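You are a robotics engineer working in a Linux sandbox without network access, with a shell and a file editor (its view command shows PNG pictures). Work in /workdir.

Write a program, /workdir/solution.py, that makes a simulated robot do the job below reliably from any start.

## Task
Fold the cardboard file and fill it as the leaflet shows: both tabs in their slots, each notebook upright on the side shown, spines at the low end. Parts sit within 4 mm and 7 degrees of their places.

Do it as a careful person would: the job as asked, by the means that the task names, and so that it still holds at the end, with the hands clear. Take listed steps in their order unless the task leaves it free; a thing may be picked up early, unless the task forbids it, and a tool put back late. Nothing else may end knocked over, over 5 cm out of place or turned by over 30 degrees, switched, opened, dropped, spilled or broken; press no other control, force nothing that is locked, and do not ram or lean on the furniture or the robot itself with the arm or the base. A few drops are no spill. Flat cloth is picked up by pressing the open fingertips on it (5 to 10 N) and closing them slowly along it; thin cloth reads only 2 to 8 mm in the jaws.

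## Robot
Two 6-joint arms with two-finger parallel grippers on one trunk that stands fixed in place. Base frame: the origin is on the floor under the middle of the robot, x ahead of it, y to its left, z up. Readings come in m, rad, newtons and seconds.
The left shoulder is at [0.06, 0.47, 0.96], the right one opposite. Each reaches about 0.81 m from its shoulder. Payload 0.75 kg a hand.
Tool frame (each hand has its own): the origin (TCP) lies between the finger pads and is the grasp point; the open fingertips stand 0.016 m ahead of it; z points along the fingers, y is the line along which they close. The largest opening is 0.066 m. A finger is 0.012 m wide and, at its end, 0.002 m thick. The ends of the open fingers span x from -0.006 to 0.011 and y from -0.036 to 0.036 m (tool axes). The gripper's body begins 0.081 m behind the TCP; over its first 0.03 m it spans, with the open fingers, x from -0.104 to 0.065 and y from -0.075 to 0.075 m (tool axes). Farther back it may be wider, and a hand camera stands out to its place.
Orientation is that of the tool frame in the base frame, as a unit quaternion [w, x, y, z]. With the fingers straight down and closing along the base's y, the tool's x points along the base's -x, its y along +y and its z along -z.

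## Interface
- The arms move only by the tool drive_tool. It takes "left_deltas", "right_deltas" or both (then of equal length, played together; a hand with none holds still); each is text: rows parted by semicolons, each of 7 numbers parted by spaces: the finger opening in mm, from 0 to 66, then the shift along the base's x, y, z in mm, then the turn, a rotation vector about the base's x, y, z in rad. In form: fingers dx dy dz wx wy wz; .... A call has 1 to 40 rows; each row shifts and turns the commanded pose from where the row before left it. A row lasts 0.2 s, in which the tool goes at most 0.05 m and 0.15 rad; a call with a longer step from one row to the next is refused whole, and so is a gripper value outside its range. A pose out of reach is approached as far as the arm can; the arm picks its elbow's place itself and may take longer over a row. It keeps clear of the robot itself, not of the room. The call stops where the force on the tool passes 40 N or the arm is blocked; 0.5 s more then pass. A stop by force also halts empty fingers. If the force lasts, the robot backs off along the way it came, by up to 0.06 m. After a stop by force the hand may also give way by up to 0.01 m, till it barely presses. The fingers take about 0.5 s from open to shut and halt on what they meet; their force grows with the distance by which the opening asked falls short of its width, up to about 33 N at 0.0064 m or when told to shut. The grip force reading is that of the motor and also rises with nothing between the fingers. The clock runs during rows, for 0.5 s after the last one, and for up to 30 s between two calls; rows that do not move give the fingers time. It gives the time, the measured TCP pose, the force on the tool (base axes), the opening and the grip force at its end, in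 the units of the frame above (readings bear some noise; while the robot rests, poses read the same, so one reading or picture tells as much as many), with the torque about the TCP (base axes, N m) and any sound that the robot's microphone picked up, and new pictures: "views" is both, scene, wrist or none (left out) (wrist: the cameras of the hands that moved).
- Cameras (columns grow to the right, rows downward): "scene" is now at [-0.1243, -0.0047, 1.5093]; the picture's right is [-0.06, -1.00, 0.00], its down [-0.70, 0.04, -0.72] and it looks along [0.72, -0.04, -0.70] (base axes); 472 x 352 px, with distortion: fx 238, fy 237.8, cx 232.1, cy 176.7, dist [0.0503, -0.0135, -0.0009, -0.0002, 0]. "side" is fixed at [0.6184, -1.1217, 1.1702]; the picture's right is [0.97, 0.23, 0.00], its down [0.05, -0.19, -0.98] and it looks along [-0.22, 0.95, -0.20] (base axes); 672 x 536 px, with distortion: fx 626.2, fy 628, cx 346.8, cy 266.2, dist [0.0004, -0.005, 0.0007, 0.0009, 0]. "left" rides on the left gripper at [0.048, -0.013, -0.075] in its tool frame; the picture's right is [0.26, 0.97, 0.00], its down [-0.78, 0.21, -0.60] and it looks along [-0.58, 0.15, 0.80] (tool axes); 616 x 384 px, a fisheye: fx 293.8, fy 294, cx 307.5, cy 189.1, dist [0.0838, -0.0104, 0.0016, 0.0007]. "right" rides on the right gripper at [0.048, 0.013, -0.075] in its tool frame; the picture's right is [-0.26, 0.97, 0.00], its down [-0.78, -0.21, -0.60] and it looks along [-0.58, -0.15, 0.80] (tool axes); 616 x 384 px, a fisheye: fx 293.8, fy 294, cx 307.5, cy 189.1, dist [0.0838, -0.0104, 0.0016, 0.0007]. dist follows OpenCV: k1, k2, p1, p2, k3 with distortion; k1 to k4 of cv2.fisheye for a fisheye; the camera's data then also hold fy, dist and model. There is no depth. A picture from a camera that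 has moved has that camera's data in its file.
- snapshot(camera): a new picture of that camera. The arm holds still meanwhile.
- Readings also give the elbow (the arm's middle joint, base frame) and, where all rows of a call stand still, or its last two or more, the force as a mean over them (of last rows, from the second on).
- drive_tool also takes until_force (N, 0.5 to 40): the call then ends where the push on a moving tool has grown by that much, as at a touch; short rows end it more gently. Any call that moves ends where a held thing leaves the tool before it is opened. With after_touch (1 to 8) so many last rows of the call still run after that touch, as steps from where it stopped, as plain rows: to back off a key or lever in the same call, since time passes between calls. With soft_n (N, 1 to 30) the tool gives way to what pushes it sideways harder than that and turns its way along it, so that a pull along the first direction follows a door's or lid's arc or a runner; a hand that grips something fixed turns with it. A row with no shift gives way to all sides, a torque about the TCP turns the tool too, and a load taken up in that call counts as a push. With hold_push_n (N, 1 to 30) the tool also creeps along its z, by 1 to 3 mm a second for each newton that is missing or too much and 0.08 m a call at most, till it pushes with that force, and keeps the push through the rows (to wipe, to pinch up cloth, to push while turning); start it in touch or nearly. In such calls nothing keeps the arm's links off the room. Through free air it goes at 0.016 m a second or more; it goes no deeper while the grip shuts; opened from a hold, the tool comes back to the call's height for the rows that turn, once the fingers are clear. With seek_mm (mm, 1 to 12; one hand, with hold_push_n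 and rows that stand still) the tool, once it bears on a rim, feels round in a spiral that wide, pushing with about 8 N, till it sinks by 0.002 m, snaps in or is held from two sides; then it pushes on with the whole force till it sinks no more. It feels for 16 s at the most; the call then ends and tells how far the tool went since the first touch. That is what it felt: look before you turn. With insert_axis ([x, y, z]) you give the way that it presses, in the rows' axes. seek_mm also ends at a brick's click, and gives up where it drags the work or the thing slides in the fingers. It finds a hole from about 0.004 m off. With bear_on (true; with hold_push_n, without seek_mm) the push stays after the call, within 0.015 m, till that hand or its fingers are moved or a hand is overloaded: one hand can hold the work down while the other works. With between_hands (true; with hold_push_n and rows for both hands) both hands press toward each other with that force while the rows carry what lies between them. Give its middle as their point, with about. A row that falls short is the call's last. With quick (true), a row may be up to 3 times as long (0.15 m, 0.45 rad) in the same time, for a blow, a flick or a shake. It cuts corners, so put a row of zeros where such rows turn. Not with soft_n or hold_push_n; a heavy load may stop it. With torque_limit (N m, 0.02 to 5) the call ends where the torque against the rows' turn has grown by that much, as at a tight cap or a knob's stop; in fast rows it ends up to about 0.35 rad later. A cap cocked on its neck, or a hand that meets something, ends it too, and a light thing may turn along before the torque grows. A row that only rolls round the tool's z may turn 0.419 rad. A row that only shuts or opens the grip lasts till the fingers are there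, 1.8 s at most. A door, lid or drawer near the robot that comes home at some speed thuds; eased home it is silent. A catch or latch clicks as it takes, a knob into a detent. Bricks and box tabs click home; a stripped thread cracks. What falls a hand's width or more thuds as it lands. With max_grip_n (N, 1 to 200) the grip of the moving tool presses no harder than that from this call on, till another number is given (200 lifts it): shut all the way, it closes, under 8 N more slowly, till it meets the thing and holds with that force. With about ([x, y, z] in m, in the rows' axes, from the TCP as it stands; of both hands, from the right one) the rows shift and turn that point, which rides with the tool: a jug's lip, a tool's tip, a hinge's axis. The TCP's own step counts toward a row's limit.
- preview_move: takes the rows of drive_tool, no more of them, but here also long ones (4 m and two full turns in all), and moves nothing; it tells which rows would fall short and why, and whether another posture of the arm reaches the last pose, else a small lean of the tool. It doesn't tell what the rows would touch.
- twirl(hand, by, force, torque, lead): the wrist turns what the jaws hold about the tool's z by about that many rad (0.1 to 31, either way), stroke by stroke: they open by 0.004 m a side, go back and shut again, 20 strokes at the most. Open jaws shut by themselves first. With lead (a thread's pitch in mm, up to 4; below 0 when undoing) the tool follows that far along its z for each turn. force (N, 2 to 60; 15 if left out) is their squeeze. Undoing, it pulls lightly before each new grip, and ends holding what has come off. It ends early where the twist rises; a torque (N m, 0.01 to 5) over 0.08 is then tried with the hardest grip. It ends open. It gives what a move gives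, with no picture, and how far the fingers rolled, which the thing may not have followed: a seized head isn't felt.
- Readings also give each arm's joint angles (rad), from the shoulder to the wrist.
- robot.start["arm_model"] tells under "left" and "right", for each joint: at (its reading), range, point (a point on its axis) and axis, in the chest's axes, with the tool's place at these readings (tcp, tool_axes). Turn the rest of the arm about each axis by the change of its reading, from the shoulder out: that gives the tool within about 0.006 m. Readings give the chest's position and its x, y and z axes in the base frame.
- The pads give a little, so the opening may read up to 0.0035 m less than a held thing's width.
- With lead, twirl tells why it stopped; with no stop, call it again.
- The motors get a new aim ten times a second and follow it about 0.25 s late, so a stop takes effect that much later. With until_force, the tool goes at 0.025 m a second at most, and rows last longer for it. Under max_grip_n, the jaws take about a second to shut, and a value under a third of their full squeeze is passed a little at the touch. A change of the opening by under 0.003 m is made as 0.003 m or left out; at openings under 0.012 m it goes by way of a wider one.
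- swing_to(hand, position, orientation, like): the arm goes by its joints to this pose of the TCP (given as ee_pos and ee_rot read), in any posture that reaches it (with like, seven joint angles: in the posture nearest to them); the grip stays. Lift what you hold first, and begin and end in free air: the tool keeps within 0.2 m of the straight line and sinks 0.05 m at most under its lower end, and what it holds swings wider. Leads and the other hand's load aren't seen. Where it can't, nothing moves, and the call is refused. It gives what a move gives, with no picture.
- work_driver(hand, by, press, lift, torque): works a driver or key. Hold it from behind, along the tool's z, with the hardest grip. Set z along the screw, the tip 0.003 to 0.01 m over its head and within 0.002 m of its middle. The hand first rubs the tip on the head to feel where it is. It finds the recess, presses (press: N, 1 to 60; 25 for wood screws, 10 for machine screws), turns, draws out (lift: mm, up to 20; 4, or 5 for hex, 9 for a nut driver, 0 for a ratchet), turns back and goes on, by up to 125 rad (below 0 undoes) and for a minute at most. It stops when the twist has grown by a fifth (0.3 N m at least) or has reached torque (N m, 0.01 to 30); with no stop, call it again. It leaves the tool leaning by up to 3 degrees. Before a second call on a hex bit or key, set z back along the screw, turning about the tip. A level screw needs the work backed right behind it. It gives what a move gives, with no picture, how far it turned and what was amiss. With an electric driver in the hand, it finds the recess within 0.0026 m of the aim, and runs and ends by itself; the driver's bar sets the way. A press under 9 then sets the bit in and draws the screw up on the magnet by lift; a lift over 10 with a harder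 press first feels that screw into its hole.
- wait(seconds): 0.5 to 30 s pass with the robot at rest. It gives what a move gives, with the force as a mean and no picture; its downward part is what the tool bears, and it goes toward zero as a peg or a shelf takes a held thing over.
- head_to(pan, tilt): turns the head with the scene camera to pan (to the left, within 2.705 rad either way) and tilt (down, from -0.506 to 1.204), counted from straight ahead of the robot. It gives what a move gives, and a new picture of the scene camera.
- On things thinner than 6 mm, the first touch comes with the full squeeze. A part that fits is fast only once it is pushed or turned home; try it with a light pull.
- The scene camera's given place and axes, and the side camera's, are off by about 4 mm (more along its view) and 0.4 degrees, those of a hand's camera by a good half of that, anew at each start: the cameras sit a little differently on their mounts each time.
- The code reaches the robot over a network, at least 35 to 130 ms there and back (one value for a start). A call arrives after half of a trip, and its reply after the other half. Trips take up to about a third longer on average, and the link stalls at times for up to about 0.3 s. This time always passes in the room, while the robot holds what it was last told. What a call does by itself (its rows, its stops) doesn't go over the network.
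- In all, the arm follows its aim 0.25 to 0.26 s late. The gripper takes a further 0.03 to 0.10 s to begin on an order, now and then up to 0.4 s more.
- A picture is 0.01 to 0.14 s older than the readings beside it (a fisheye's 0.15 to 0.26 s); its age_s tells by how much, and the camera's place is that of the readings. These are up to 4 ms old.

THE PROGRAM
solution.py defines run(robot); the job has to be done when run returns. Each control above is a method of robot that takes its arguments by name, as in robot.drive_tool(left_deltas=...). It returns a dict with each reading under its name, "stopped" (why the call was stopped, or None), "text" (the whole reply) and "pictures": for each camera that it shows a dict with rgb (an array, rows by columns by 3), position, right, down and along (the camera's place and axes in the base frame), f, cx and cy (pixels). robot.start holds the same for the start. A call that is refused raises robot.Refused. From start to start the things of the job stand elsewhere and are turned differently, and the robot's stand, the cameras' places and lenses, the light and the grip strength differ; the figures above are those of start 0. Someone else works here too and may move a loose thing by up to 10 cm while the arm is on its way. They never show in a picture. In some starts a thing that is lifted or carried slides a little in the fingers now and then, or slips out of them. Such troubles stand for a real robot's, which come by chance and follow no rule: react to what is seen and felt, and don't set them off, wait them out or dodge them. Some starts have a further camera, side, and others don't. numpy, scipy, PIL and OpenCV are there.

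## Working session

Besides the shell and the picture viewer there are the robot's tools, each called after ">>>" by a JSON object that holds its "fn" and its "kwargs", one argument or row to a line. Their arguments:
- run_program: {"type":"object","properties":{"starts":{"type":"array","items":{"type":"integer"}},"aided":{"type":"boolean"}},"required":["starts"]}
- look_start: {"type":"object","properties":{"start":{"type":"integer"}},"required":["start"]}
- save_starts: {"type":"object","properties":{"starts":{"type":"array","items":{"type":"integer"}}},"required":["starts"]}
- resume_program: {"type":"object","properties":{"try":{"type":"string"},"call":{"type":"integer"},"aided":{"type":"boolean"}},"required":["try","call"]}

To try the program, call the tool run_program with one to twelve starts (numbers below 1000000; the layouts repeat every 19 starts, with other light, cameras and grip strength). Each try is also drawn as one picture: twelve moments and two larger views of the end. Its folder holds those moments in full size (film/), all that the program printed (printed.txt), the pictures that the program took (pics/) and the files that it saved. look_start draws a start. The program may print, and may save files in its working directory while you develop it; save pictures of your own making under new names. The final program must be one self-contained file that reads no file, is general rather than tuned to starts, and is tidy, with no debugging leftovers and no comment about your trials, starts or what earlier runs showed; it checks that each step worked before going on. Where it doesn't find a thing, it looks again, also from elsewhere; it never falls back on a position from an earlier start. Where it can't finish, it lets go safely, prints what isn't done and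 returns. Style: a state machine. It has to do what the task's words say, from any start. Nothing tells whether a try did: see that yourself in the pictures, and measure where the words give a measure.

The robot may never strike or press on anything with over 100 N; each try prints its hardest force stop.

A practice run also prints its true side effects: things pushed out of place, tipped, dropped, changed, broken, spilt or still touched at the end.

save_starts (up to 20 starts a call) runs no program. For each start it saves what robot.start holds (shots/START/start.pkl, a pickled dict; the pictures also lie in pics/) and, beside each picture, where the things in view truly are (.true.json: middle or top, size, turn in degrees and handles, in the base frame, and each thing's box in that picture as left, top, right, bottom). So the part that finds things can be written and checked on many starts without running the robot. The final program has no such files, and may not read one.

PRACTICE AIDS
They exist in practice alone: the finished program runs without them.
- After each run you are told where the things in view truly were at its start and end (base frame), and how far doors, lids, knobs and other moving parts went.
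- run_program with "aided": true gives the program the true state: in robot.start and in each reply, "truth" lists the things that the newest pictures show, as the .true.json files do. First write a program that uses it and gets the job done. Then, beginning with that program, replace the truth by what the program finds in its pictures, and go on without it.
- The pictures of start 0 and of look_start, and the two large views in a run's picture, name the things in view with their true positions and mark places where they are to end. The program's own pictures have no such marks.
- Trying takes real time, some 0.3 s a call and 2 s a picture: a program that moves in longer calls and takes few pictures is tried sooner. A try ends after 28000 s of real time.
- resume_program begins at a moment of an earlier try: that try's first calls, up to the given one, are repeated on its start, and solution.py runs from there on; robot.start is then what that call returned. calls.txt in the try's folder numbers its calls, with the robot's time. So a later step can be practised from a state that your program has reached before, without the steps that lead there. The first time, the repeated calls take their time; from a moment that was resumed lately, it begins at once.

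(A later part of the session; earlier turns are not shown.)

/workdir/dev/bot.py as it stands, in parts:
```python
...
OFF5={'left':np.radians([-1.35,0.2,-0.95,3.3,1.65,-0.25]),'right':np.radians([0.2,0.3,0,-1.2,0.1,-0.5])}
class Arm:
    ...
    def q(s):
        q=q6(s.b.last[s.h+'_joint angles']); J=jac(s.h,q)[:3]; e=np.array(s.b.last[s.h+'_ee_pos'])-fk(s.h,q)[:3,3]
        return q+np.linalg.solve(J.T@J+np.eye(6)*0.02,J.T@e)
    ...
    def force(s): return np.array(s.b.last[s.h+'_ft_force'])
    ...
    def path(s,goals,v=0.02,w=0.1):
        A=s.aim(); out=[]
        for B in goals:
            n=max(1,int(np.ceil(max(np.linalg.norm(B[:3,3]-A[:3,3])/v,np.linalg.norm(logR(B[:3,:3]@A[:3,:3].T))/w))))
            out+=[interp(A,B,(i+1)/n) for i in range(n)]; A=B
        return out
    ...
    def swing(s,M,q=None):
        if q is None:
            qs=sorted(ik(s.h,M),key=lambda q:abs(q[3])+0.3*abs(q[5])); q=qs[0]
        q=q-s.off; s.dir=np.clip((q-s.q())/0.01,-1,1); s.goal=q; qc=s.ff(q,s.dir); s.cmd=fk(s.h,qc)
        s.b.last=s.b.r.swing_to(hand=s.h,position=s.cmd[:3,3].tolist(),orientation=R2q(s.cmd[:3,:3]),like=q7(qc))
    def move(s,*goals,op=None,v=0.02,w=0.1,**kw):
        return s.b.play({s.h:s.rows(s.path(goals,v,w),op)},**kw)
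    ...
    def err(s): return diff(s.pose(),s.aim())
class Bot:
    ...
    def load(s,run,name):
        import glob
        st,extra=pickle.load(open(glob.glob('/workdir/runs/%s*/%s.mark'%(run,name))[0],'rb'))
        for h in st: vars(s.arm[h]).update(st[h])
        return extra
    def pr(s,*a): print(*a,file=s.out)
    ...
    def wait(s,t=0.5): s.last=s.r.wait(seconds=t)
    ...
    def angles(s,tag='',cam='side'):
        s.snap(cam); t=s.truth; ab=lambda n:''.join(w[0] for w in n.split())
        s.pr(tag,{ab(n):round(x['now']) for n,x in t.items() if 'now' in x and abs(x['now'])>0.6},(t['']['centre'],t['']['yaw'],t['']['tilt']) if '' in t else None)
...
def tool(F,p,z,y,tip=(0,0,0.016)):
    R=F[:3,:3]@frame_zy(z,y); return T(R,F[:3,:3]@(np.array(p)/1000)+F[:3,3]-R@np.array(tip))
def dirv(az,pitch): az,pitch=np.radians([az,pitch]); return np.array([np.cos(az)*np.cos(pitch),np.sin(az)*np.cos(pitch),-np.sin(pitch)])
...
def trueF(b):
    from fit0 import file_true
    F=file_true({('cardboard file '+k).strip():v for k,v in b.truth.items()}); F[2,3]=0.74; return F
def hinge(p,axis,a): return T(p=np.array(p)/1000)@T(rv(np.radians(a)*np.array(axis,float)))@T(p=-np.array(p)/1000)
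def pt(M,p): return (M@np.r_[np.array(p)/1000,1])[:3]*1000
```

>>> {"fn": "resume_program", "kwargs": {
  "try": "010_start5",
  "call": 104,
  "aided": true
}}

```text
start 5: the program ran to its end; ended at 189 s after 33 calls; force stops 0; side effects: mf is still touched; picture: runs/011_start5/film.png
truly, at the start (base frame, m): cardboard file middle [0.419, 0.108, 0.741], turned -96.0 degrees; orange notebook middle [0.377, -0.295, 0.842], turned -5.0 degrees; green notebook middle [0.371, -0.367, 0.855], turned -5.0 degrees; cardboard file first side middle [0.337, 0.104, 0.741], turned to -0.0 degrees (shut 90.0, open 0.0); cardboard file first side tall ear middle [0.319, 0.01, 0.741], turned to 0.0 degrees (shut 90.0, open 0.0); cardboard file tall outer wall middle [0.403, -0.049, 0.741], turned to 0.0 degrees (shut 90.0, open 0.0); notebook rack middle [0.374, -0.331, 0.775], turned -95.0 degrees; cardboard file second side middle [0.499, 0.088, 0.741], turned to -0.0 degrees (shut 90.0, open 0.0); cardboard file first side low ear middle [0.372, 0.22, 0.741], turned to 0.0 degrees (shut 90.0, open 0.0); cardboard file second side tall ear middle [0.498, -0.008, 0.741], turned to 0.0 degrees (shut 90.0, open 0.0); cardboard file tall wall top middle [0.397, -0.113, 0.741], turned to -0.0 degrees (shut 90.0, open 0.0); cardboard file low outer wall middle [0.432, 0.234, 0.741], turned to 0.0 degrees (shut 90.0, open 0.0); cardboard file tall inner wall middle [0.391, -0.175, 0.741], turned to -0.0 degrees (shut 90.0, open 0.0); cardboard file second side low ear middle [0.488, 0.209, 0.741], turned to 0.0 degrees (shut 90.0, open 0.0); cardboard file low wall top middle [0.435, 0.266, 0.741], turned to -0.0 degrees (shut 90.0, open 0.0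); cardboard file low inner wall middle [0.438, 0.297, 0.741], turned to -0.0 degrees (shut 90.0, open 0.0)
truly, at the end (base frame, m): cardboard file middle [0.417, 0.074, 0.741], turned -95.0 degrees; orange notebook middle [0.377, -0.297, 0.842], turned -5.0 degrees; green notebook middle [0.37, -0.369, 0.855], turned -5.0 degrees; cardboard file low wall top middle [0.427, 0.182, 0.802], turned to 5.9 degrees (shut 90.0, open 0.0); cardboard file low outer wall middle [0.426, 0.176, 0.77], turned to 78.9 degrees (shut 90.0, open 0.0); cardboard file low inner wall middle [0.426, 0.18, 0.833], turned to 10.4 degrees (shut 90.0, open 0.0); cardboard file first side middle [0.335, 0.069, 0.741], turned to -0.0 degrees (shut 90.0, open 0.0); cardboard file second side middle [0.497, 0.055, 0.742], turned to 0.0 degrees (shut 90.0, open 0.0); cardboard file first side low ear middle [0.368, 0.186, 0.742], turned to 0.0 degrees (shut 90.0, open 0.0); cardboard file second side low ear middle [0.485, 0.175, 0.742], turned to 0.0 degrees (shut 90.0, open 0.0); cardboard file first side tall ear middle [0.318, -0.025, 0.742], turned to 0.0 degrees (shut 90.0, open 0.0); cardboard file second side tall ear middle [0.497, -0.041, 0.742], turned to 0.0 degrees (shut 90.0, open 0.0); cardboard file tall outer wall middle [0.403, -0.084, 0.741], turned to -0.0 degrees (shut 90.0, open 0.0); cardboard file tall wall top middle [0.397, -0.147, 0.742], turned to 0.0 degrees (shut 90.0, open 0.0); cardboard file tall inner wall middle [0.392, -0.21, 0.742], turned to -0.0 degrees (shut 90.0, open 0.0); file leaflet middle [0.715, 0.017, 0.873], turned -100.0 degrees
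truly, parts that move: cardboard file first side turns from 90 (shut) to 0 (open) degrees: -0 at the start, -0 to -0 on the way, -0 at the end; cardboard file first side tall ear turns from 90 (shut) to 0 (open) degrees: 0 at the start, 0 to 0 on the way, 0 at the end; cardboard file tall outer wall turns from 90 (shut) to 0 (open) degrees: 0 at the start, 0 to 0.1 on the way, -0 at the end; cardboard file second side turns from 90 (shut) to 0 (open) degrees: -0 at the start, -0 to -0 on the way, 0 at the end; cardboard file first side low ear turns from 90 (shut) to 0 (open) degrees: 0 at the start, 0 to 0 on the way, 0 at the end; cardboard file second side tall ear turns from 90 (shut) to 0 (open) degrees: 0 at the start, 0 to 0 on the way, 0 at the end; cardboard file tall wall top turns from 90 (shut) to 0 (open) degrees: -0 at the start, -0 to -0 on the way, 0 at the end; cardboard file low outer wall turns from 90 (shut) to 0 (open) degrees: 0 at the start, 0 to 140.7 on the way, 78.9 at the end
```

```bash
cd /workdir; dev/o; python3 dev/show.py . left 2 0.9
```

```text
/workdir/runs/011_start5
 {'lwt': 6, 'liw': 10, 'low': 42} ([0.417, 0.074, 0.741], -95.0, 0)
push 90 {'lwt': 6, 'low': 87, 'liw': 10} ([0.417, 0.074, 0.742], -95.0, 0)
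[ 0.13  1.34 -2.7   0.1   0.16  0.29] [-2.5  2.1 -2. ]
   back {'lwt': 6, 'low': 49, 'liw': 10} ([0.416, 0.074, 0.741], -95.0, 0)
push 110 {'lwt': 6, 'low': 108, 'liw': 10} ([0.417, 0.074, 0.741], -95.0, 0)
[ 0.35  1.54 -1.62  0.06  0.14  0.2 ] [-0.8  1.5 -3.5]
   back {'lwt': 6, 'low': 52, 'liw': 10} ([0.417, 0.074, 0.741], -95.0, 0)
push 130 {'low': 129, 'lwt': 6, 'liw': 10} ([0.417, 0.074, 0.741], -95.0, 0)
[ 1.82  1.12 -0.04 -0.09 -0.35  0.27] [-5.2  4.3  2.4]
   back {'lwt': 6, 'low': 65, 'liw': 10} ([0.417, 0.074, 0.741], -95.0, 0)
  TEXT ['left hand out of reach, approached as far as the arm can: row 14 (row 14: joint 6 at its end (1 is at the shoulder); short by 0.007 m and 0.052 rad)']
push 150 {'low': 137, 'lwt': 6, 'liw': 10} ([0.415, 0.074, 0.741], -95.0, 0)
[-3.05  9.05  6.   -4.29  1.24 -1.09] [-6.   4.4  3.1]
   back {'lwt': 6, 'low': 72, 'liw': 10} ([0.415, 0.074, 0.741], -95.0, 0)
  TEXT ['left hand out of reach, approached as far as the arm can: row 15 (row 15: joint 6 at its end (1 is at the shoulder); short by 0.005 m and 0.052 rad)']
push 165 {'low': 139, 'lwt': 6, 'liw': 10} ([0.415, 0.074, 0.741], -95.0, 0)
[-3.33 14.76 13.26 -8.19  1.11 -1.24] [-5.8  5.2  5.8]
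   back {'lwt': 6, 'low': 76, 'liw': 10} ([0.416, 0.074, 0.741], -95.0, 0)
  TEXT ['left hand out of reach, approached as far as the arm can: row 15 (row 15: joint 6 at its end (1 is at the shoulder); short by 0.007 m and 0.07 rad)']
push 178 {'low': 141, 'lwt': 6, 'liw': 10} ([0.416, 0.074, 0.741], -95.0, 0)
[ -3.77  18.43  20.24 -11.95   1.1   -1.59] [-6.2  5.7  9.8]
   back {'lwt': 6, 'low': 79, 'liw': 10} ([0.417, 0.074, 0.741], -95.0, 0)
20s {'lwt': 6, 'low': 79, 'liw': 10} ([0.417, 0.074, 0.741], -95.0, 0)
```

```bash
cd /workdir; cat > solution.py <<'EOF'
import sys; sys.path.insert(0,'/workdir/dev')
from bot import *
def run(robot):
    b=Bot(robot,OFF5); L,R=b.L,b.R
    F=b.load('009','held')['F']; b.angles(); F=trueF(b); L.open=0
    up=np.array([0,0,1.])
    P=lambda x,y,z,az=0,p=48:tool(F,(x,y,z),dirv(az,p),up)
    L.swing(P(-160,-60,40)); L.move(P(-170,-60,15),P(-160,0,12))
    def arc(a,r=42):
        p=pt(hinge((-97.4,0,1.5),(0,1,0),a),(-97.4-r,0,-2)); return P(*p,0,48+max(0,a-50)*0.4)
    for a,t,n in ((130,0,1),(130,30,1),(130,0,6),(145,0,1),(160,0,1),(160,30,1),(175,0,1)):
        for k in range(n):
            L.move(*[arc(x) for x in np.linspace(40,a,8)],v=0.01)
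            if k==n-1: b.angles('push %d %d %d'%(a,t,n)); b.pr(L.err(),L.force(),L.q())
            if t: b.wait(t)
            L.move(*[arc(x) for x in np.linspace(a,40,8)],v=0.01)
        b.angles('   back')
    b.wait(30); b.angles('30s')
EOF
```

```text
(no output)
```

>>> {"fn": "resume_program", "kwargs": {
  "try": "010_start5",
  "call": 104,
  "aided": true
}}

```text
start 5: the program ran to its end; ended at 320 s after 51 calls; force stops 0; side effects: mf is still touched; mf low inner is still touched; picture: runs/012_start5/film.png
truly, at the start (base frame, m): cardboard file middle [0.419, 0.108, 0.741], turned -96.0 degrees; orange notebook middle [0.377, -0.295, 0.842], turned -5.0 degrees; green notebook middle [0.371, -0.367, 0.855], turned -5.0 degrees; cardboard file first side middle [0.337, 0.104, 0.741], turned to -0.0 degrees (shut 90.0, open 0.0); cardboard file first side tall ear middle [0.319, 0.01, 0.741], turned to 0.0 degrees (shut 90.0, open 0.0); cardboard file tall outer wall middle [0.403, -0.049, 0.741], turned to 0.0 degrees (shut 90.0, open 0.0); notebook rack middle [0.374, -0.331, 0.775], turned -95.0 degrees; cardboard file second side middle [0.499, 0.088, 0.741], turned to -0.0 degrees (shut 90.0, open 0.0); cardboard file first side low ear middle [0.372, 0.22, 0.741], turned to 0.0 degrees (shut 90.0, open 0.0); cardboard file second side tall ear middle [0.498, -0.008, 0.741], turned to 0.0 degrees (shut 90.0, open 0.0); cardboard file tall wall top middle [0.397, -0.113, 0.741], turned to -0.0 degrees (shut 90.0, open 0.0); cardboard file low outer wall middle [0.432, 0.234, 0.741], turned to 0.0 degrees (shut 90.0, open 0.0); cardboard file tall inner wall middle [0.391, -0.175, 0.741], turned to -0.0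 degrees (shut 90.0, open 0.0); cardboard file second side low ear middle [0.488, 0.209, 0.741], turned to 0.0 degrees (shut 90.0, open 0.0); cardboard file low wall top middle [0.435, 0.266, 0.741], turned to -0.0 degrees (shut 90.0, open 0.0); cardboard file low inner wall middle [0.438, 0.297, 0.741], turned to -0.0 degrees (shut 90.0, open 0.0)
truly, at the end (base frame, m): cardboard file middle [0.408, 0.074, 0.741], turned -91.0 degrees; orange notebook middle [0.377, -0.298, 0.842], turned -5.0 degrees; green notebook middle [0.37, -0.37, 0.855], turned -5.0 degrees; cardboard file low wall top middle [0.411, 0.195, 0.798], turned to 14.6 degrees (shut 90.0, open 0.0); cardboard file low inner wall middle [0.411, 0.19, 0.829], turned to 21.4 degrees (shut 90.0, open 0.0); cardboard file low outer wall middle [0.411, 0.183, 0.768], turned to 65.8 degrees (shut 90.0, open 0.0); cardboard file second side middle [0.49, 0.06, 0.742], turned to 0.2 degrees (shut 90.0, open 0.0); cardboard file first side middle [0.326, 0.064, 0.742], turned to 0.2 degrees (shut 90.0, open 0.0); cardboard file second side low ear middle [0.47, 0.179, 0.742], turned to 0.0 degrees (shut 90.0, open 0.0); cardboard file first side low ear middle [0.353, 0.182, 0.742], turned to 0.0 degrees (shut 90.0, open 0.0); cardboard file second side tall ear middle [0.495, -0.036, 0.742], turned to 0.0 degrees (shut 90.0, open 0.0); cardboard file first side tall ear middle [0.316, -0.031, 0.742], turned to 0.1 degrees (shut 90.0, open 0.0); cardboard file tall outer wall middle [0.404, -0.084, 0.742], turned to 0.0 degrees (shut 90.0, open 0.0); cardboard file tall wall top middle [0.403, -0.148, 0.742], turned to -0.0 degrees (shut 90.0, open 0.0); cardboard file tall inner wall middle [0.401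, -0.21, 0.742], turned to 0.0 degrees (shut 90.0, open 0.0); file leaflet middle [0.715, 0.017, 0.873], turned -100.0 degrees
truly, parts that move: cardboard file first side turns from 90 (shut) to 0 (open) degrees: -0 at the start, -0 to 0.2 on the way, 0.2 at the end; cardboard file first side tall ear turns from 90 (shut) to 0 (open) degrees: 0 at the start, 0 to 0.1 on the way, 0.1 at the end; cardboard file tall outer wall turns from 90 (shut) to 0 (open) degrees: 0 at the start, 0 to 0 on the way, 0 at the end; cardboard file second side turns from 90 (shut) to 0 (open) degrees: -0 at the start, -0 to 0.2 on the way, 0.2 at the end; cardboard file first side low ear turns from 90 (shut) to 0 (open) degrees: 0 at the start, 0 to 0 on the way, 0 at the end; cardboard file second side tall ear turns from 90 (shut) to 0 (open) degrees: 0 at the start, 0 to 0 on the way, 0 at the end; cardboard file tall wall top turns from 90 (shut) to 0 (open) degrees: -0 at the start, -0 to -0 on the way, -0 at the end; cardboard file low outer wall turns from 90 (shut) to 0 (open) degrees: 0 at the start, 0 to 109.9 on the way, 65.8 at the end
```

```bash
cd /workdir; dev/o
```

```text
/workdir/runs/012_start5
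 {'lwt': 6, 'liw': 10, 'low': 42} ([0.417, 0.074, 0.741], -95.0, 0)
  TEXT ['left hand out of reach, approached as far as the arm can: row 11 (row 11: joint 6 at its end (1 is at the shoulder); short by 0.004 m and 0.035 rad)']
push 130 0 1 {'lwt': 6, 'low': 87, 'liw': 10} ([0.415, 0.074, 0.741], -95.0, 0)
[ -4.14  34.92   3.94 -16.29   3.51  -1.32] [-1.8  1.7 -3.7] [0.52 0.56 1.79 0.6  0.74 3.05]
   back {'liw': 10, 'lwt': 6, 'low': 44} ([0.415, 0.074, 0.741], -95.0, 0)
push 130 30 1 {'lwt': 4, 'liw': 10, 'low': 93} ([0.415, 0.074, 0.741], -95.0, 0)
[ -2.7   28.89  23.45 -17.73   2.35  -1.76] [-6.9  3.5  7.7] [0.52 0.52 1.79 0.61 0.75 3.05]
   back {'liw': 10, 'lwt': 4, 'low': 52} ([0.416, 0.074, 0.741], -95.0, 0)
push 130 0 6 {'lwt': 4, 'liw': 10, 'low': 91} ([0.417, 0.074, 0.741], -95.0, 0)
[ -2.69  31.17  19.05 -17.31   2.1   -1.48] [-4.6  4.9  2.1] [0.52 0.52 1.8  0.61 0.74 3.05]
   back {'liw': 10, 'lwt': 4, 'low': 52} ([0.417, 0.074, 0.741], -95.0, 0)
  TEXT ['left hand out of reach, approached as far as the arm can: row 14 (row 14: joint 6 at its end (1 is at the shoulder); short by 0.005 m and 0.052 rad)']
push 145 0 1 {'lwt': 4, 'liw': 10, 'low': 91} ([0.417, 0.074, 0.741], -95.0, 0)
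[ -1.73  40.9   24.23 -22.68   2.62  -2.13] [-5.5  4.5  2.2] [0.52 0.53 1.8  0.6  0.74 3.06]
   back {'liw': 10, 'lwt': 4, 'low': 52} ([0.417, 0.074, 0.741], -95.0, 0)
  TEXT ['left hand out of reach, approached as far as the arm can: row 37 (row 37: the arm would meet the other arm; short by 0.001 m and 0.052 rad)']
  TEXT ['left hand out of reach, approached as far as the arm can: row 1 (row 1: the arm would meet the other arm; short by 0.002 m and 0.105 rad)']
push 160 0 1 {'lwt': 8, 'low': 110, 'liw': 13} ([0.409, 0.074, 0.741], -94.0, 0)
[-3.79 44.85 24.05 21.17  7.8  45.57] [-0.6  0.2  1.1] [ 0.73  0.89  1.11 -0.1   1.55  1.44]
  TEXT ['left hand out of reach, approached as far as the arm can: row 27 (row 27: joint 6 at its end (1 is at the shoulder); short by 0.009 m and 0.07 rad)']
   back {'lwt': 6, 'low': 61, 'liw': 10} ([0.41, 0.074, 0.741], -94.0, 0)
  TEXT ['left hand out of reach, approached as far as the arm can: row 7 (row 7: joint 6 at its end (1 is at the shoulder); short by 0.007 m and 0.07 rad)']
push 160 30 1 {'liw': 10, 'lwt': 6, 'low': 93} ([0.41, 0.074, 0.741], -94.0, 0)
[  5.25  46.19  54.22   4.09  40.67 155.17] [-6.2  2.6  1. ] [0.48 0.54 1.71 0.63 0.9  2.73]
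  TEXT ['left hand out of reach, approached as far as the arm can: row 7 (row 7: joint 6 at its end (1 is at the shoulder); short by 0.001 m and 0.087 rad)']
   back {'lwt': 5, 'low': 61, 'liw': 10} ([0.41, 0.074, 0.741], -94.0, 0)
  TEXT ['left hand out of reach, approached as far as the arm can: row 6 (row 6: joint 6 at its end (1 is at the shoulder); short by 0.005 m and 0.035 rad)']
  TEXT ['left hand out of reach, approached as far as the arm can: row 1 (row 1: joint 6 at its end (1 is at the shoulder); short by 0.002 m and 0.052 rad)']
push 175 0 1 {'lwt': 5, 'low': 87, 'liw': 10} ([0.41, 0.074, 0.741], -94.0, 0)
[  11.36   56.27   41.23    2.93  -34.19 -164.33] [ 7.1 -2.7 -3.8] [0.51 0.49 1.91 0.81 0.54 3.06]
  TEXT ['left hand out of reach, approached as far as the arm can: row 35 (row 35: the arm would meet the other arm; short by 0.001 m and 0.087 rad)']
   back {'lwt': 18, 'liw': 25, 'low': 63} ([0.408, 0.074, 0.742], -91.0, 0)
30s {'lwt': 15, 'liw': 21, 'low': 66} ([0.408, 0.074, 0.741], -91.0, 0)
```

```bash
cd /workdir; ls; ls runs; cat dev/lib.py; cat dev/bot.py
```

```text
dev
pics
runs
shots
solution.py
start0
002_start3
003_start5
004_start13
004_start17
004_start5
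005_start5
006_start5
007_start5
008_start5
009_start5
010_start5
011_start5
012_start5
import numpy as np, pickle, time
from scipy.spatial.transform import Rotation as Ro
def q2R(q): return Ro.from_quat([q[1],q[2],q[3],q[0]]).as_matrix()
def R2q(R):
    q=Ro.from_matrix(R).as_quat(); return [float(q[3]),float(q[0]),float(q[1]),float(q[2])]
def rv(v): return Ro.from_rotvec(v).as_matrix()
def logR(R): return Ro.from_matrix(R).as_rotvec()
def Rx(a): return rv([a,0,0])
def Ry(a): return rv([0,a,0])
def Rz(a): return rv([0,0,a])
def T(R=np.eye(3),p=(0,0,0)):
    M=np.eye(4); M[:3,:3]=R; M[:3,3]=p; return M
def inv(M): return T(M[:3,:3].T,-M[:3,:3].T@M[:3,3])
DOWN=np.diag([-1.,1,-1])
def unit(v): v=np.asarray(v,float); return v/np.linalg.norm(v)
def frame_zy(z,y):
    z=unit(z); y=unit(np.asarray(y,float)-z*np.dot(y,z)); return np.array([np.cross(y,z),y,z]).T
SH={'left':np.array([0.06,0.47,0.96]),'right':np.array([0.06,-0.47,0.96])}
SG={'left':np.array([-1,1,1,-1,1,-1.]),'right':np.ones(6)}
LO=np.array([-3.05,-1.815,0.035,-3.05,-1.83,-3.05]); HI=np.array([3.05,1.22,3.106,3.05,2.199,3.05])
L2=np.hypot(0.3,0.06); A2=np.arctan2(0.06,0.3); L3=0.3; L6=0.1997
def q6(q7): return np.array([q7[i] for i in (0,1,3,4,5,6)])
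def q7(q): return [float(q[0]),float(q[1]),0.0]+[float(x) for x in q[2:]]
def chain(h,q):
    q=q*SG[h]; R1=Rz(q[0]); R2=R1@Ry(q[1]); e=SH[h]+R2@[0.06,0,0.3]; R3=R2@Ry(q[2]); w=e+R3@[0,0,L3]
    R4=R3@Rz(q[3]); R5=R4@Ry(q[4]); R6=R5@Rz(q[5]); p=w+R6@[0,0,L6]
    ax=np.array([[0,0,1.],R1[:,1],R1[:,1],R3[:,2],R4[:,1],R5[:,2]])*SG[h][:,None]
    pts=np.array([SH[h],SH[h],e,w,w,w])
    return T(R6,p),ax,pts
def fk(h,q): return chain(h,q)[0]
def jac(h,q):
    M,ax,pts=chain(h,q); return np.vstack([np.cross(ax,M[:3,3]-pts).T,ax.T])
def ik(h,M):
    w=M[:3,3]-L6*M[:3,2]-SH[h]; d=np.linalg.norm(w)
    c=(d*d-L2*L2-L3*L3)/(2*L2*L3)
    if abs(c)>1: return []
    b=np.arccos(c); a1=np.arctan2(w[1],w[0]); el=np.arctan2(np.hypot(w[0],w[1]),w[2])
    a2=el-np.arctan2(L3*np.sin(b),L2+L3*np.cos(b))-A2; a3=b+A2
    Rw=(Rz(a1)@Ry(a2+a3)).T@M[:3,:3]; out=[]
    for s in (1,-1):
        a5=s*np.arccos(np.clip(Rw[2,2],-1,1)); a4=np.arctan2(s*Rw[1,2],s*Rw[0,2]); a6=np.arctan2(s*Rw[2,1],-s*Rw[2,0])
        q=np.array([a1,a2,a3,a4,a5,a6])*SG[h]
        if np.all(q>LO) and np.all(q<HI): out.append(q)
    return out
def pose(r,h): return T(q2R(r[h+'_ee_rot']),r[h+'_ee_pos'])
def diff(A,B):
    return np.r_[(A[:3,3]-B[:3,3])*1000,np.degrees(logR(A[:3,:3]@B[:3,:3].T))]
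np.set_printoptions(precision=2,suppress=True,linewidth=200)
if __name__=='__main__':
    for s in range(4):
        d=pickle.load(open(f'/workdir/shots/{s}/start.pkl','rb'))
        for h in SH:
            m=d['arm_model'][h]; q=q6(m['at']); M=fk(h,q)
            print(h,diff(M,pose(d,h)),diff(M,T(np.array(m['tool_axes']).T,np.array(m['tcp'])+[0,0,.96])),[x-q for x in ik(h,M)][0])
            p=d['pictures'][h]; C=T(np.array([p['right'],p['down'],p['along']]).T,p['position'])
            print(np.round(inv(pose(d,h))@C,4)[:3].tolist(),p['f'],p['fy'],p['cx'],p['cy'],p['dist'].tolist())
def torque(h,q,com=(-0.015,0,-0.13),mh=0.9):
    M,ax,pts=chain(h,q); g=np.array([0,0,-9.81]); t=np.zeros(6)
    for k,p,m in [(2,.6*pts[2]+.4*pts[1],0.8),(3,.5*pts[3]+.5*pts[2],0.75),(6,M[:3,3]+M[:3,:3]@com,mh)]:
        t[:k]+=(ax[:k]*np.cross(p-pts[:k],g*m)).sum(1)
    return t
def near(h,M,q):
    s=ik(h,M)
    return min(s,key=lambda x:abs(x-q).sum()) if s else None
import sys; sys.path.insert(0,'/workdir/dev')
from lib import *
def interp(A,B,t):
    return T(rv(logR(B[:3,:3]@A[:3,:3].T)*t)@A[:3,:3],A[:3,3]+t*(B[:3,3]-A[:3,3]))
def camT(p): return T(np.array([p['right'],p['down'],p['along']]).T,p['position'])
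SAG=np.array([0,2.9,2.0,10,8,0])*1e-3
COMP=np.array([2.3,2.9,2.0,10,8,0])*1e-3
F0=np.array([3,8,9.5,5,6.5,4.5])*1e-3; F1=np.array([0,1.2,0,0,0,0])*1e-3
OFF5={'left':np.radians([-1.35,0.2,-0.95,3.3,1.65,-0.25]),'right':np.radians([0.2,0.3,0,-1.2,0.1,-0.5])}
class Arm:
    def __init__(s,b,h):
        s.b=b; s.h=h; s.off=np.zeros(6); s.dir=np.zeros(6); s.bias=np.zeros(6); s.load=np.zeros(3); s.cmd=pose(b.last,h); s.goal=s.q(); s.open=b.last[h+'_opening']*1000
    def q(s):
        q=q6(s.b.last[s.h+'_joint angles']); J=jac(s.h,q)[:3]; e=np.array(s.b.last[s.h+'_ee_pos'])-fk(s.h,q)[:3,3]
        return q+np.linalg.solve(J.T@J+np.eye(6)*0.02,J.T@e)
    def pose(s): return fk(s.h,s.q()+s.off)
    def aim(s): return fk(s.h,s.goal+s.off)
    def force(s): return np.array(s.b.last[s.h+'_ft_force'])
    def ff(s,q,d):
        t=torque(s.h,q); tl=jac(s.h,q)[:3].T@s.load; return q-SAG*t+COMP*tl+d*(F0+F1*abs(t+tl))+s.bias
    def path(s,goals,v=0.02,w=0.1):
        A=s.aim(); out=[]
        for B in goals:
            n=max(1,int(np.ceil(max(np.linalg.norm(B[:3,3]-A[:3,3])/v,np.linalg.norm(logR(B[:3,:3]@A[:3,:3].T))/w))))
            out+=[interp(A,B,(i+1)/n) for i in range(n)]; A=B
        return out
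    def rows(s,path,op):
        rows=[]; op=np.broadcast_to(s.open if op is None else op,len(path))
        for M,o in zip(path,op):
            q=near(s.h,M,s.goal+s.off)
            if q is None: raise RuntimeError('no ik %s %s'%(s.h,M[:3,3]))
            q=q-s.off; s.dir=np.clip(s.dir+(q-s.goal)/0.0015,-1,1); s.goal=q
            C=fk(s.h,s.ff(q,s.dir)); d=C[:3,3]-s.cmd[:3,3]; a=logR(C[:3,:3]@s.cmd[:3,:3].T)
            k=min(1,0.049/max(np.linalg.norm(d),1e-9),0.148/max(np.linalg.norm(a),1e-9)); d*=k; a*=k
            s.cmd=T(rv(a)@s.cmd[:3,:3],s.cmd[:3,3]+d); rows.append([o,*d*1000,*a]); s.open=o
        return rows
    def swing(s,M,q=None):
        if q is None:
            qs=sorted(ik(s.h,M),key=lambda q:abs(q[3])+0.3*abs(q[5])); q=qs[0]
        q=q-s.off; s.dir=np.clip((q-s.q())/0.01,-1,1); s.goal=q; qc=s.ff(q,s.dir); s.cmd=fk(s.h,qc)
        s.b.last=s.b.r.swing_to(hand=s.h,position=s.cmd[:3,3].tolist(),orientation=R2q(s.cmd[:3,:3]),like=q7(qc))
    def move(s,*goals,op=None,v=0.02,w=0.1,**kw):
        return s.b.play({s.h:s.rows(s.path(goals,v,w),op)},**kw)
    def fix(s,n=2,tol=0.0012):
        for i in range(n):
            M=s.aim(); 
            if np.linalg.norm(s.pose()[:3,3]-M[:3,3])<tol: break
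            q=s.q(); e=s.goal-q; same=e*s.dir>0
            s.bias+=np.where(same,e,0.5*e*0); s.dir=np.where(same|(abs(e)<0.0015),s.dir,np.sign(e)); s.bias-=np.where(~same&(abs(e)>=0.0015),0,0)
            s.move(M)
    def press(s,f,n=4):
        f=np.array(f,float); rows=[]; M=s.aim(); f0=s.load.copy(); tl=jac(s.h,s.goal)[:3].T@(f-f0); d0=s.dir.copy()
        d1=np.where(abs(COMP*tl)>0.001,np.sign(tl),d0)
        for i in range(n):
            s.load=f0+(f-f0)*(i+1)/n; s.dir=d0+(d1-d0)*(i+1)/n; rows+=s.rows([M],None)
        return s.b.play({s.h:rows})
    def grip(s,op,**kw): s.open=op; return s.b.play({s.h:[[op,0,0,0,0,0,0]]},**kw)
    def err(s): return diff(s.pose(),s.aim())
class Bot:
    def __init__(s,robot,off=None):
        s.r=robot; s.last=robot.start; s.shots=[]; s.arm={h:Arm(s,h) for h in SH}; s.L=s.arm['left']; s.R=s.arm['right']; s.out=open('out.txt','w',buffering=1); s.n=0
        if off:
            for h in SH: s.arm[h].off=off[h]
    def mark(s,name,**extra):
        s.wait(0.5); n=s.r._n
        pickle.dump(({h:{k:v for k,v in vars(a).items() if k!='b'} for h,a in s.arm.items()},extra),open(name+'.mark','wb')); s.pr('MARK',name,n,s.last['time_s'])
    def load(s,run,name):
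        import glob
        st,extra=pickle.load(open(glob.glob('/workdir/runs/%s*/%s.mark'%(run,name))[0],'rb'))
        for h in st: vars(s.arm[h]).update(st[h])
        return extra
    def pr(s,*a): print(*a,file=s.out)
    def play(s,rows,**kw):
        n=max(len(r) for r in rows.values())
        rows={h:r+[[r[-1][0],0,0,0,0,0,0]]*(n-len(r)) for h,r in rows.items()}
        for i in range(0,n,40):
            txt={h+'_deltas':'; '.join('%.1f %.3f %.3f %.3f %.6f %.6f %.6f'%tuple(r) for r in rr[i:i+40]) for h,rr in rows.items()}
            s.last=s.r.drive_tool(**txt,**kw); s.n+=1
            extra=[l for l in s.last['text'].split('\n') if not l.startswith(('time_s','left_','right_','chest','head')) and 'joints allow' not in l]
            if extra: s.pr('  TEXT',extra)
            if s.last['stopped']:
                for h in rows:
                    a=s.arm[h]; a.cmd=pose(s.last,h); a.goal=a.q()
                break
        return s.last
    def wait(s,t=0.5): s.last=s.r.wait(seconds=t)
    def snap(s,cam):
        r=s.r.snapshot(camera=cam); s.shots.append((cam,{**s.last,**r})); s.truth={t['name'].replace('cardboard file','').strip():t for t in r.get('truth',[])}; return r['pictures'][cam]
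    def angles(s,tag='',cam='side'):
        s.snap(cam); t=s.truth; ab=lambda n:''.join(w[0] for w in n.split())
        s.pr(tag,{ab(n):round(x['now']) for n,x in t.items() if 'now' in x and abs(x['now'])>0.6},(t['']['centre'],t['']['yaw'],t['']['tilt']) if '' in t else None)
    def save(s): pickle.dump((None,s.shots,s.r.start),open('log.pkl','wb'))
def tool(F,p,z,y,tip=(0,0,0.016)):
    R=F[:3,:3]@frame_zy(z,y); return T(R,F[:3,:3]@(np.array(p)/1000)+F[:3,3]-R@np.array(tip))
def dirv(az,pitch): az,pitch=np.radians([az,pitch]); return np.array([np.cos(az)*np.cos(pitch),np.sin(az)*np.cos(pitch),-np.sin(pitch)])
def local(F,M,tip=(0,0,0.016)): return (inv(F)@M@np.r_[tip,1])[:3]*1000
def touch(b,A,P,z,F,tip=(0,0,0.016),step=2.5,verbose=False):
    A.move(P(z),v=0.008); z0=local(F,A.pose(),tip)[2]-z; prev=z0
    while z>-15:
        z-=step; A.move(P(z),v=0.005); m=local(F,A.pose(),tip)[2]
        if m-z-z0>2.0: break
    b.pr('touch',A.h,'cmd',z,'meas',local(F,A.pose(),tip),'contact cmd',m-z0,A.force()); return m-z0

def trueF(b):
    from fit0 import file_true
    F=file_true({('cardboard file '+k).strip():v for k,v in b.truth.items()}); F[2,3]=0.74; return F
def hinge(p,axis,a): return T(p=np.array(p)/1000)@T(rv(np.radians(a)*np.array(axis,float)))@T(p=-np.array(p)/1000)
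def pt(M,p): return (M@np.r_[np.array(p)/1000,1])[:3]*1000
```

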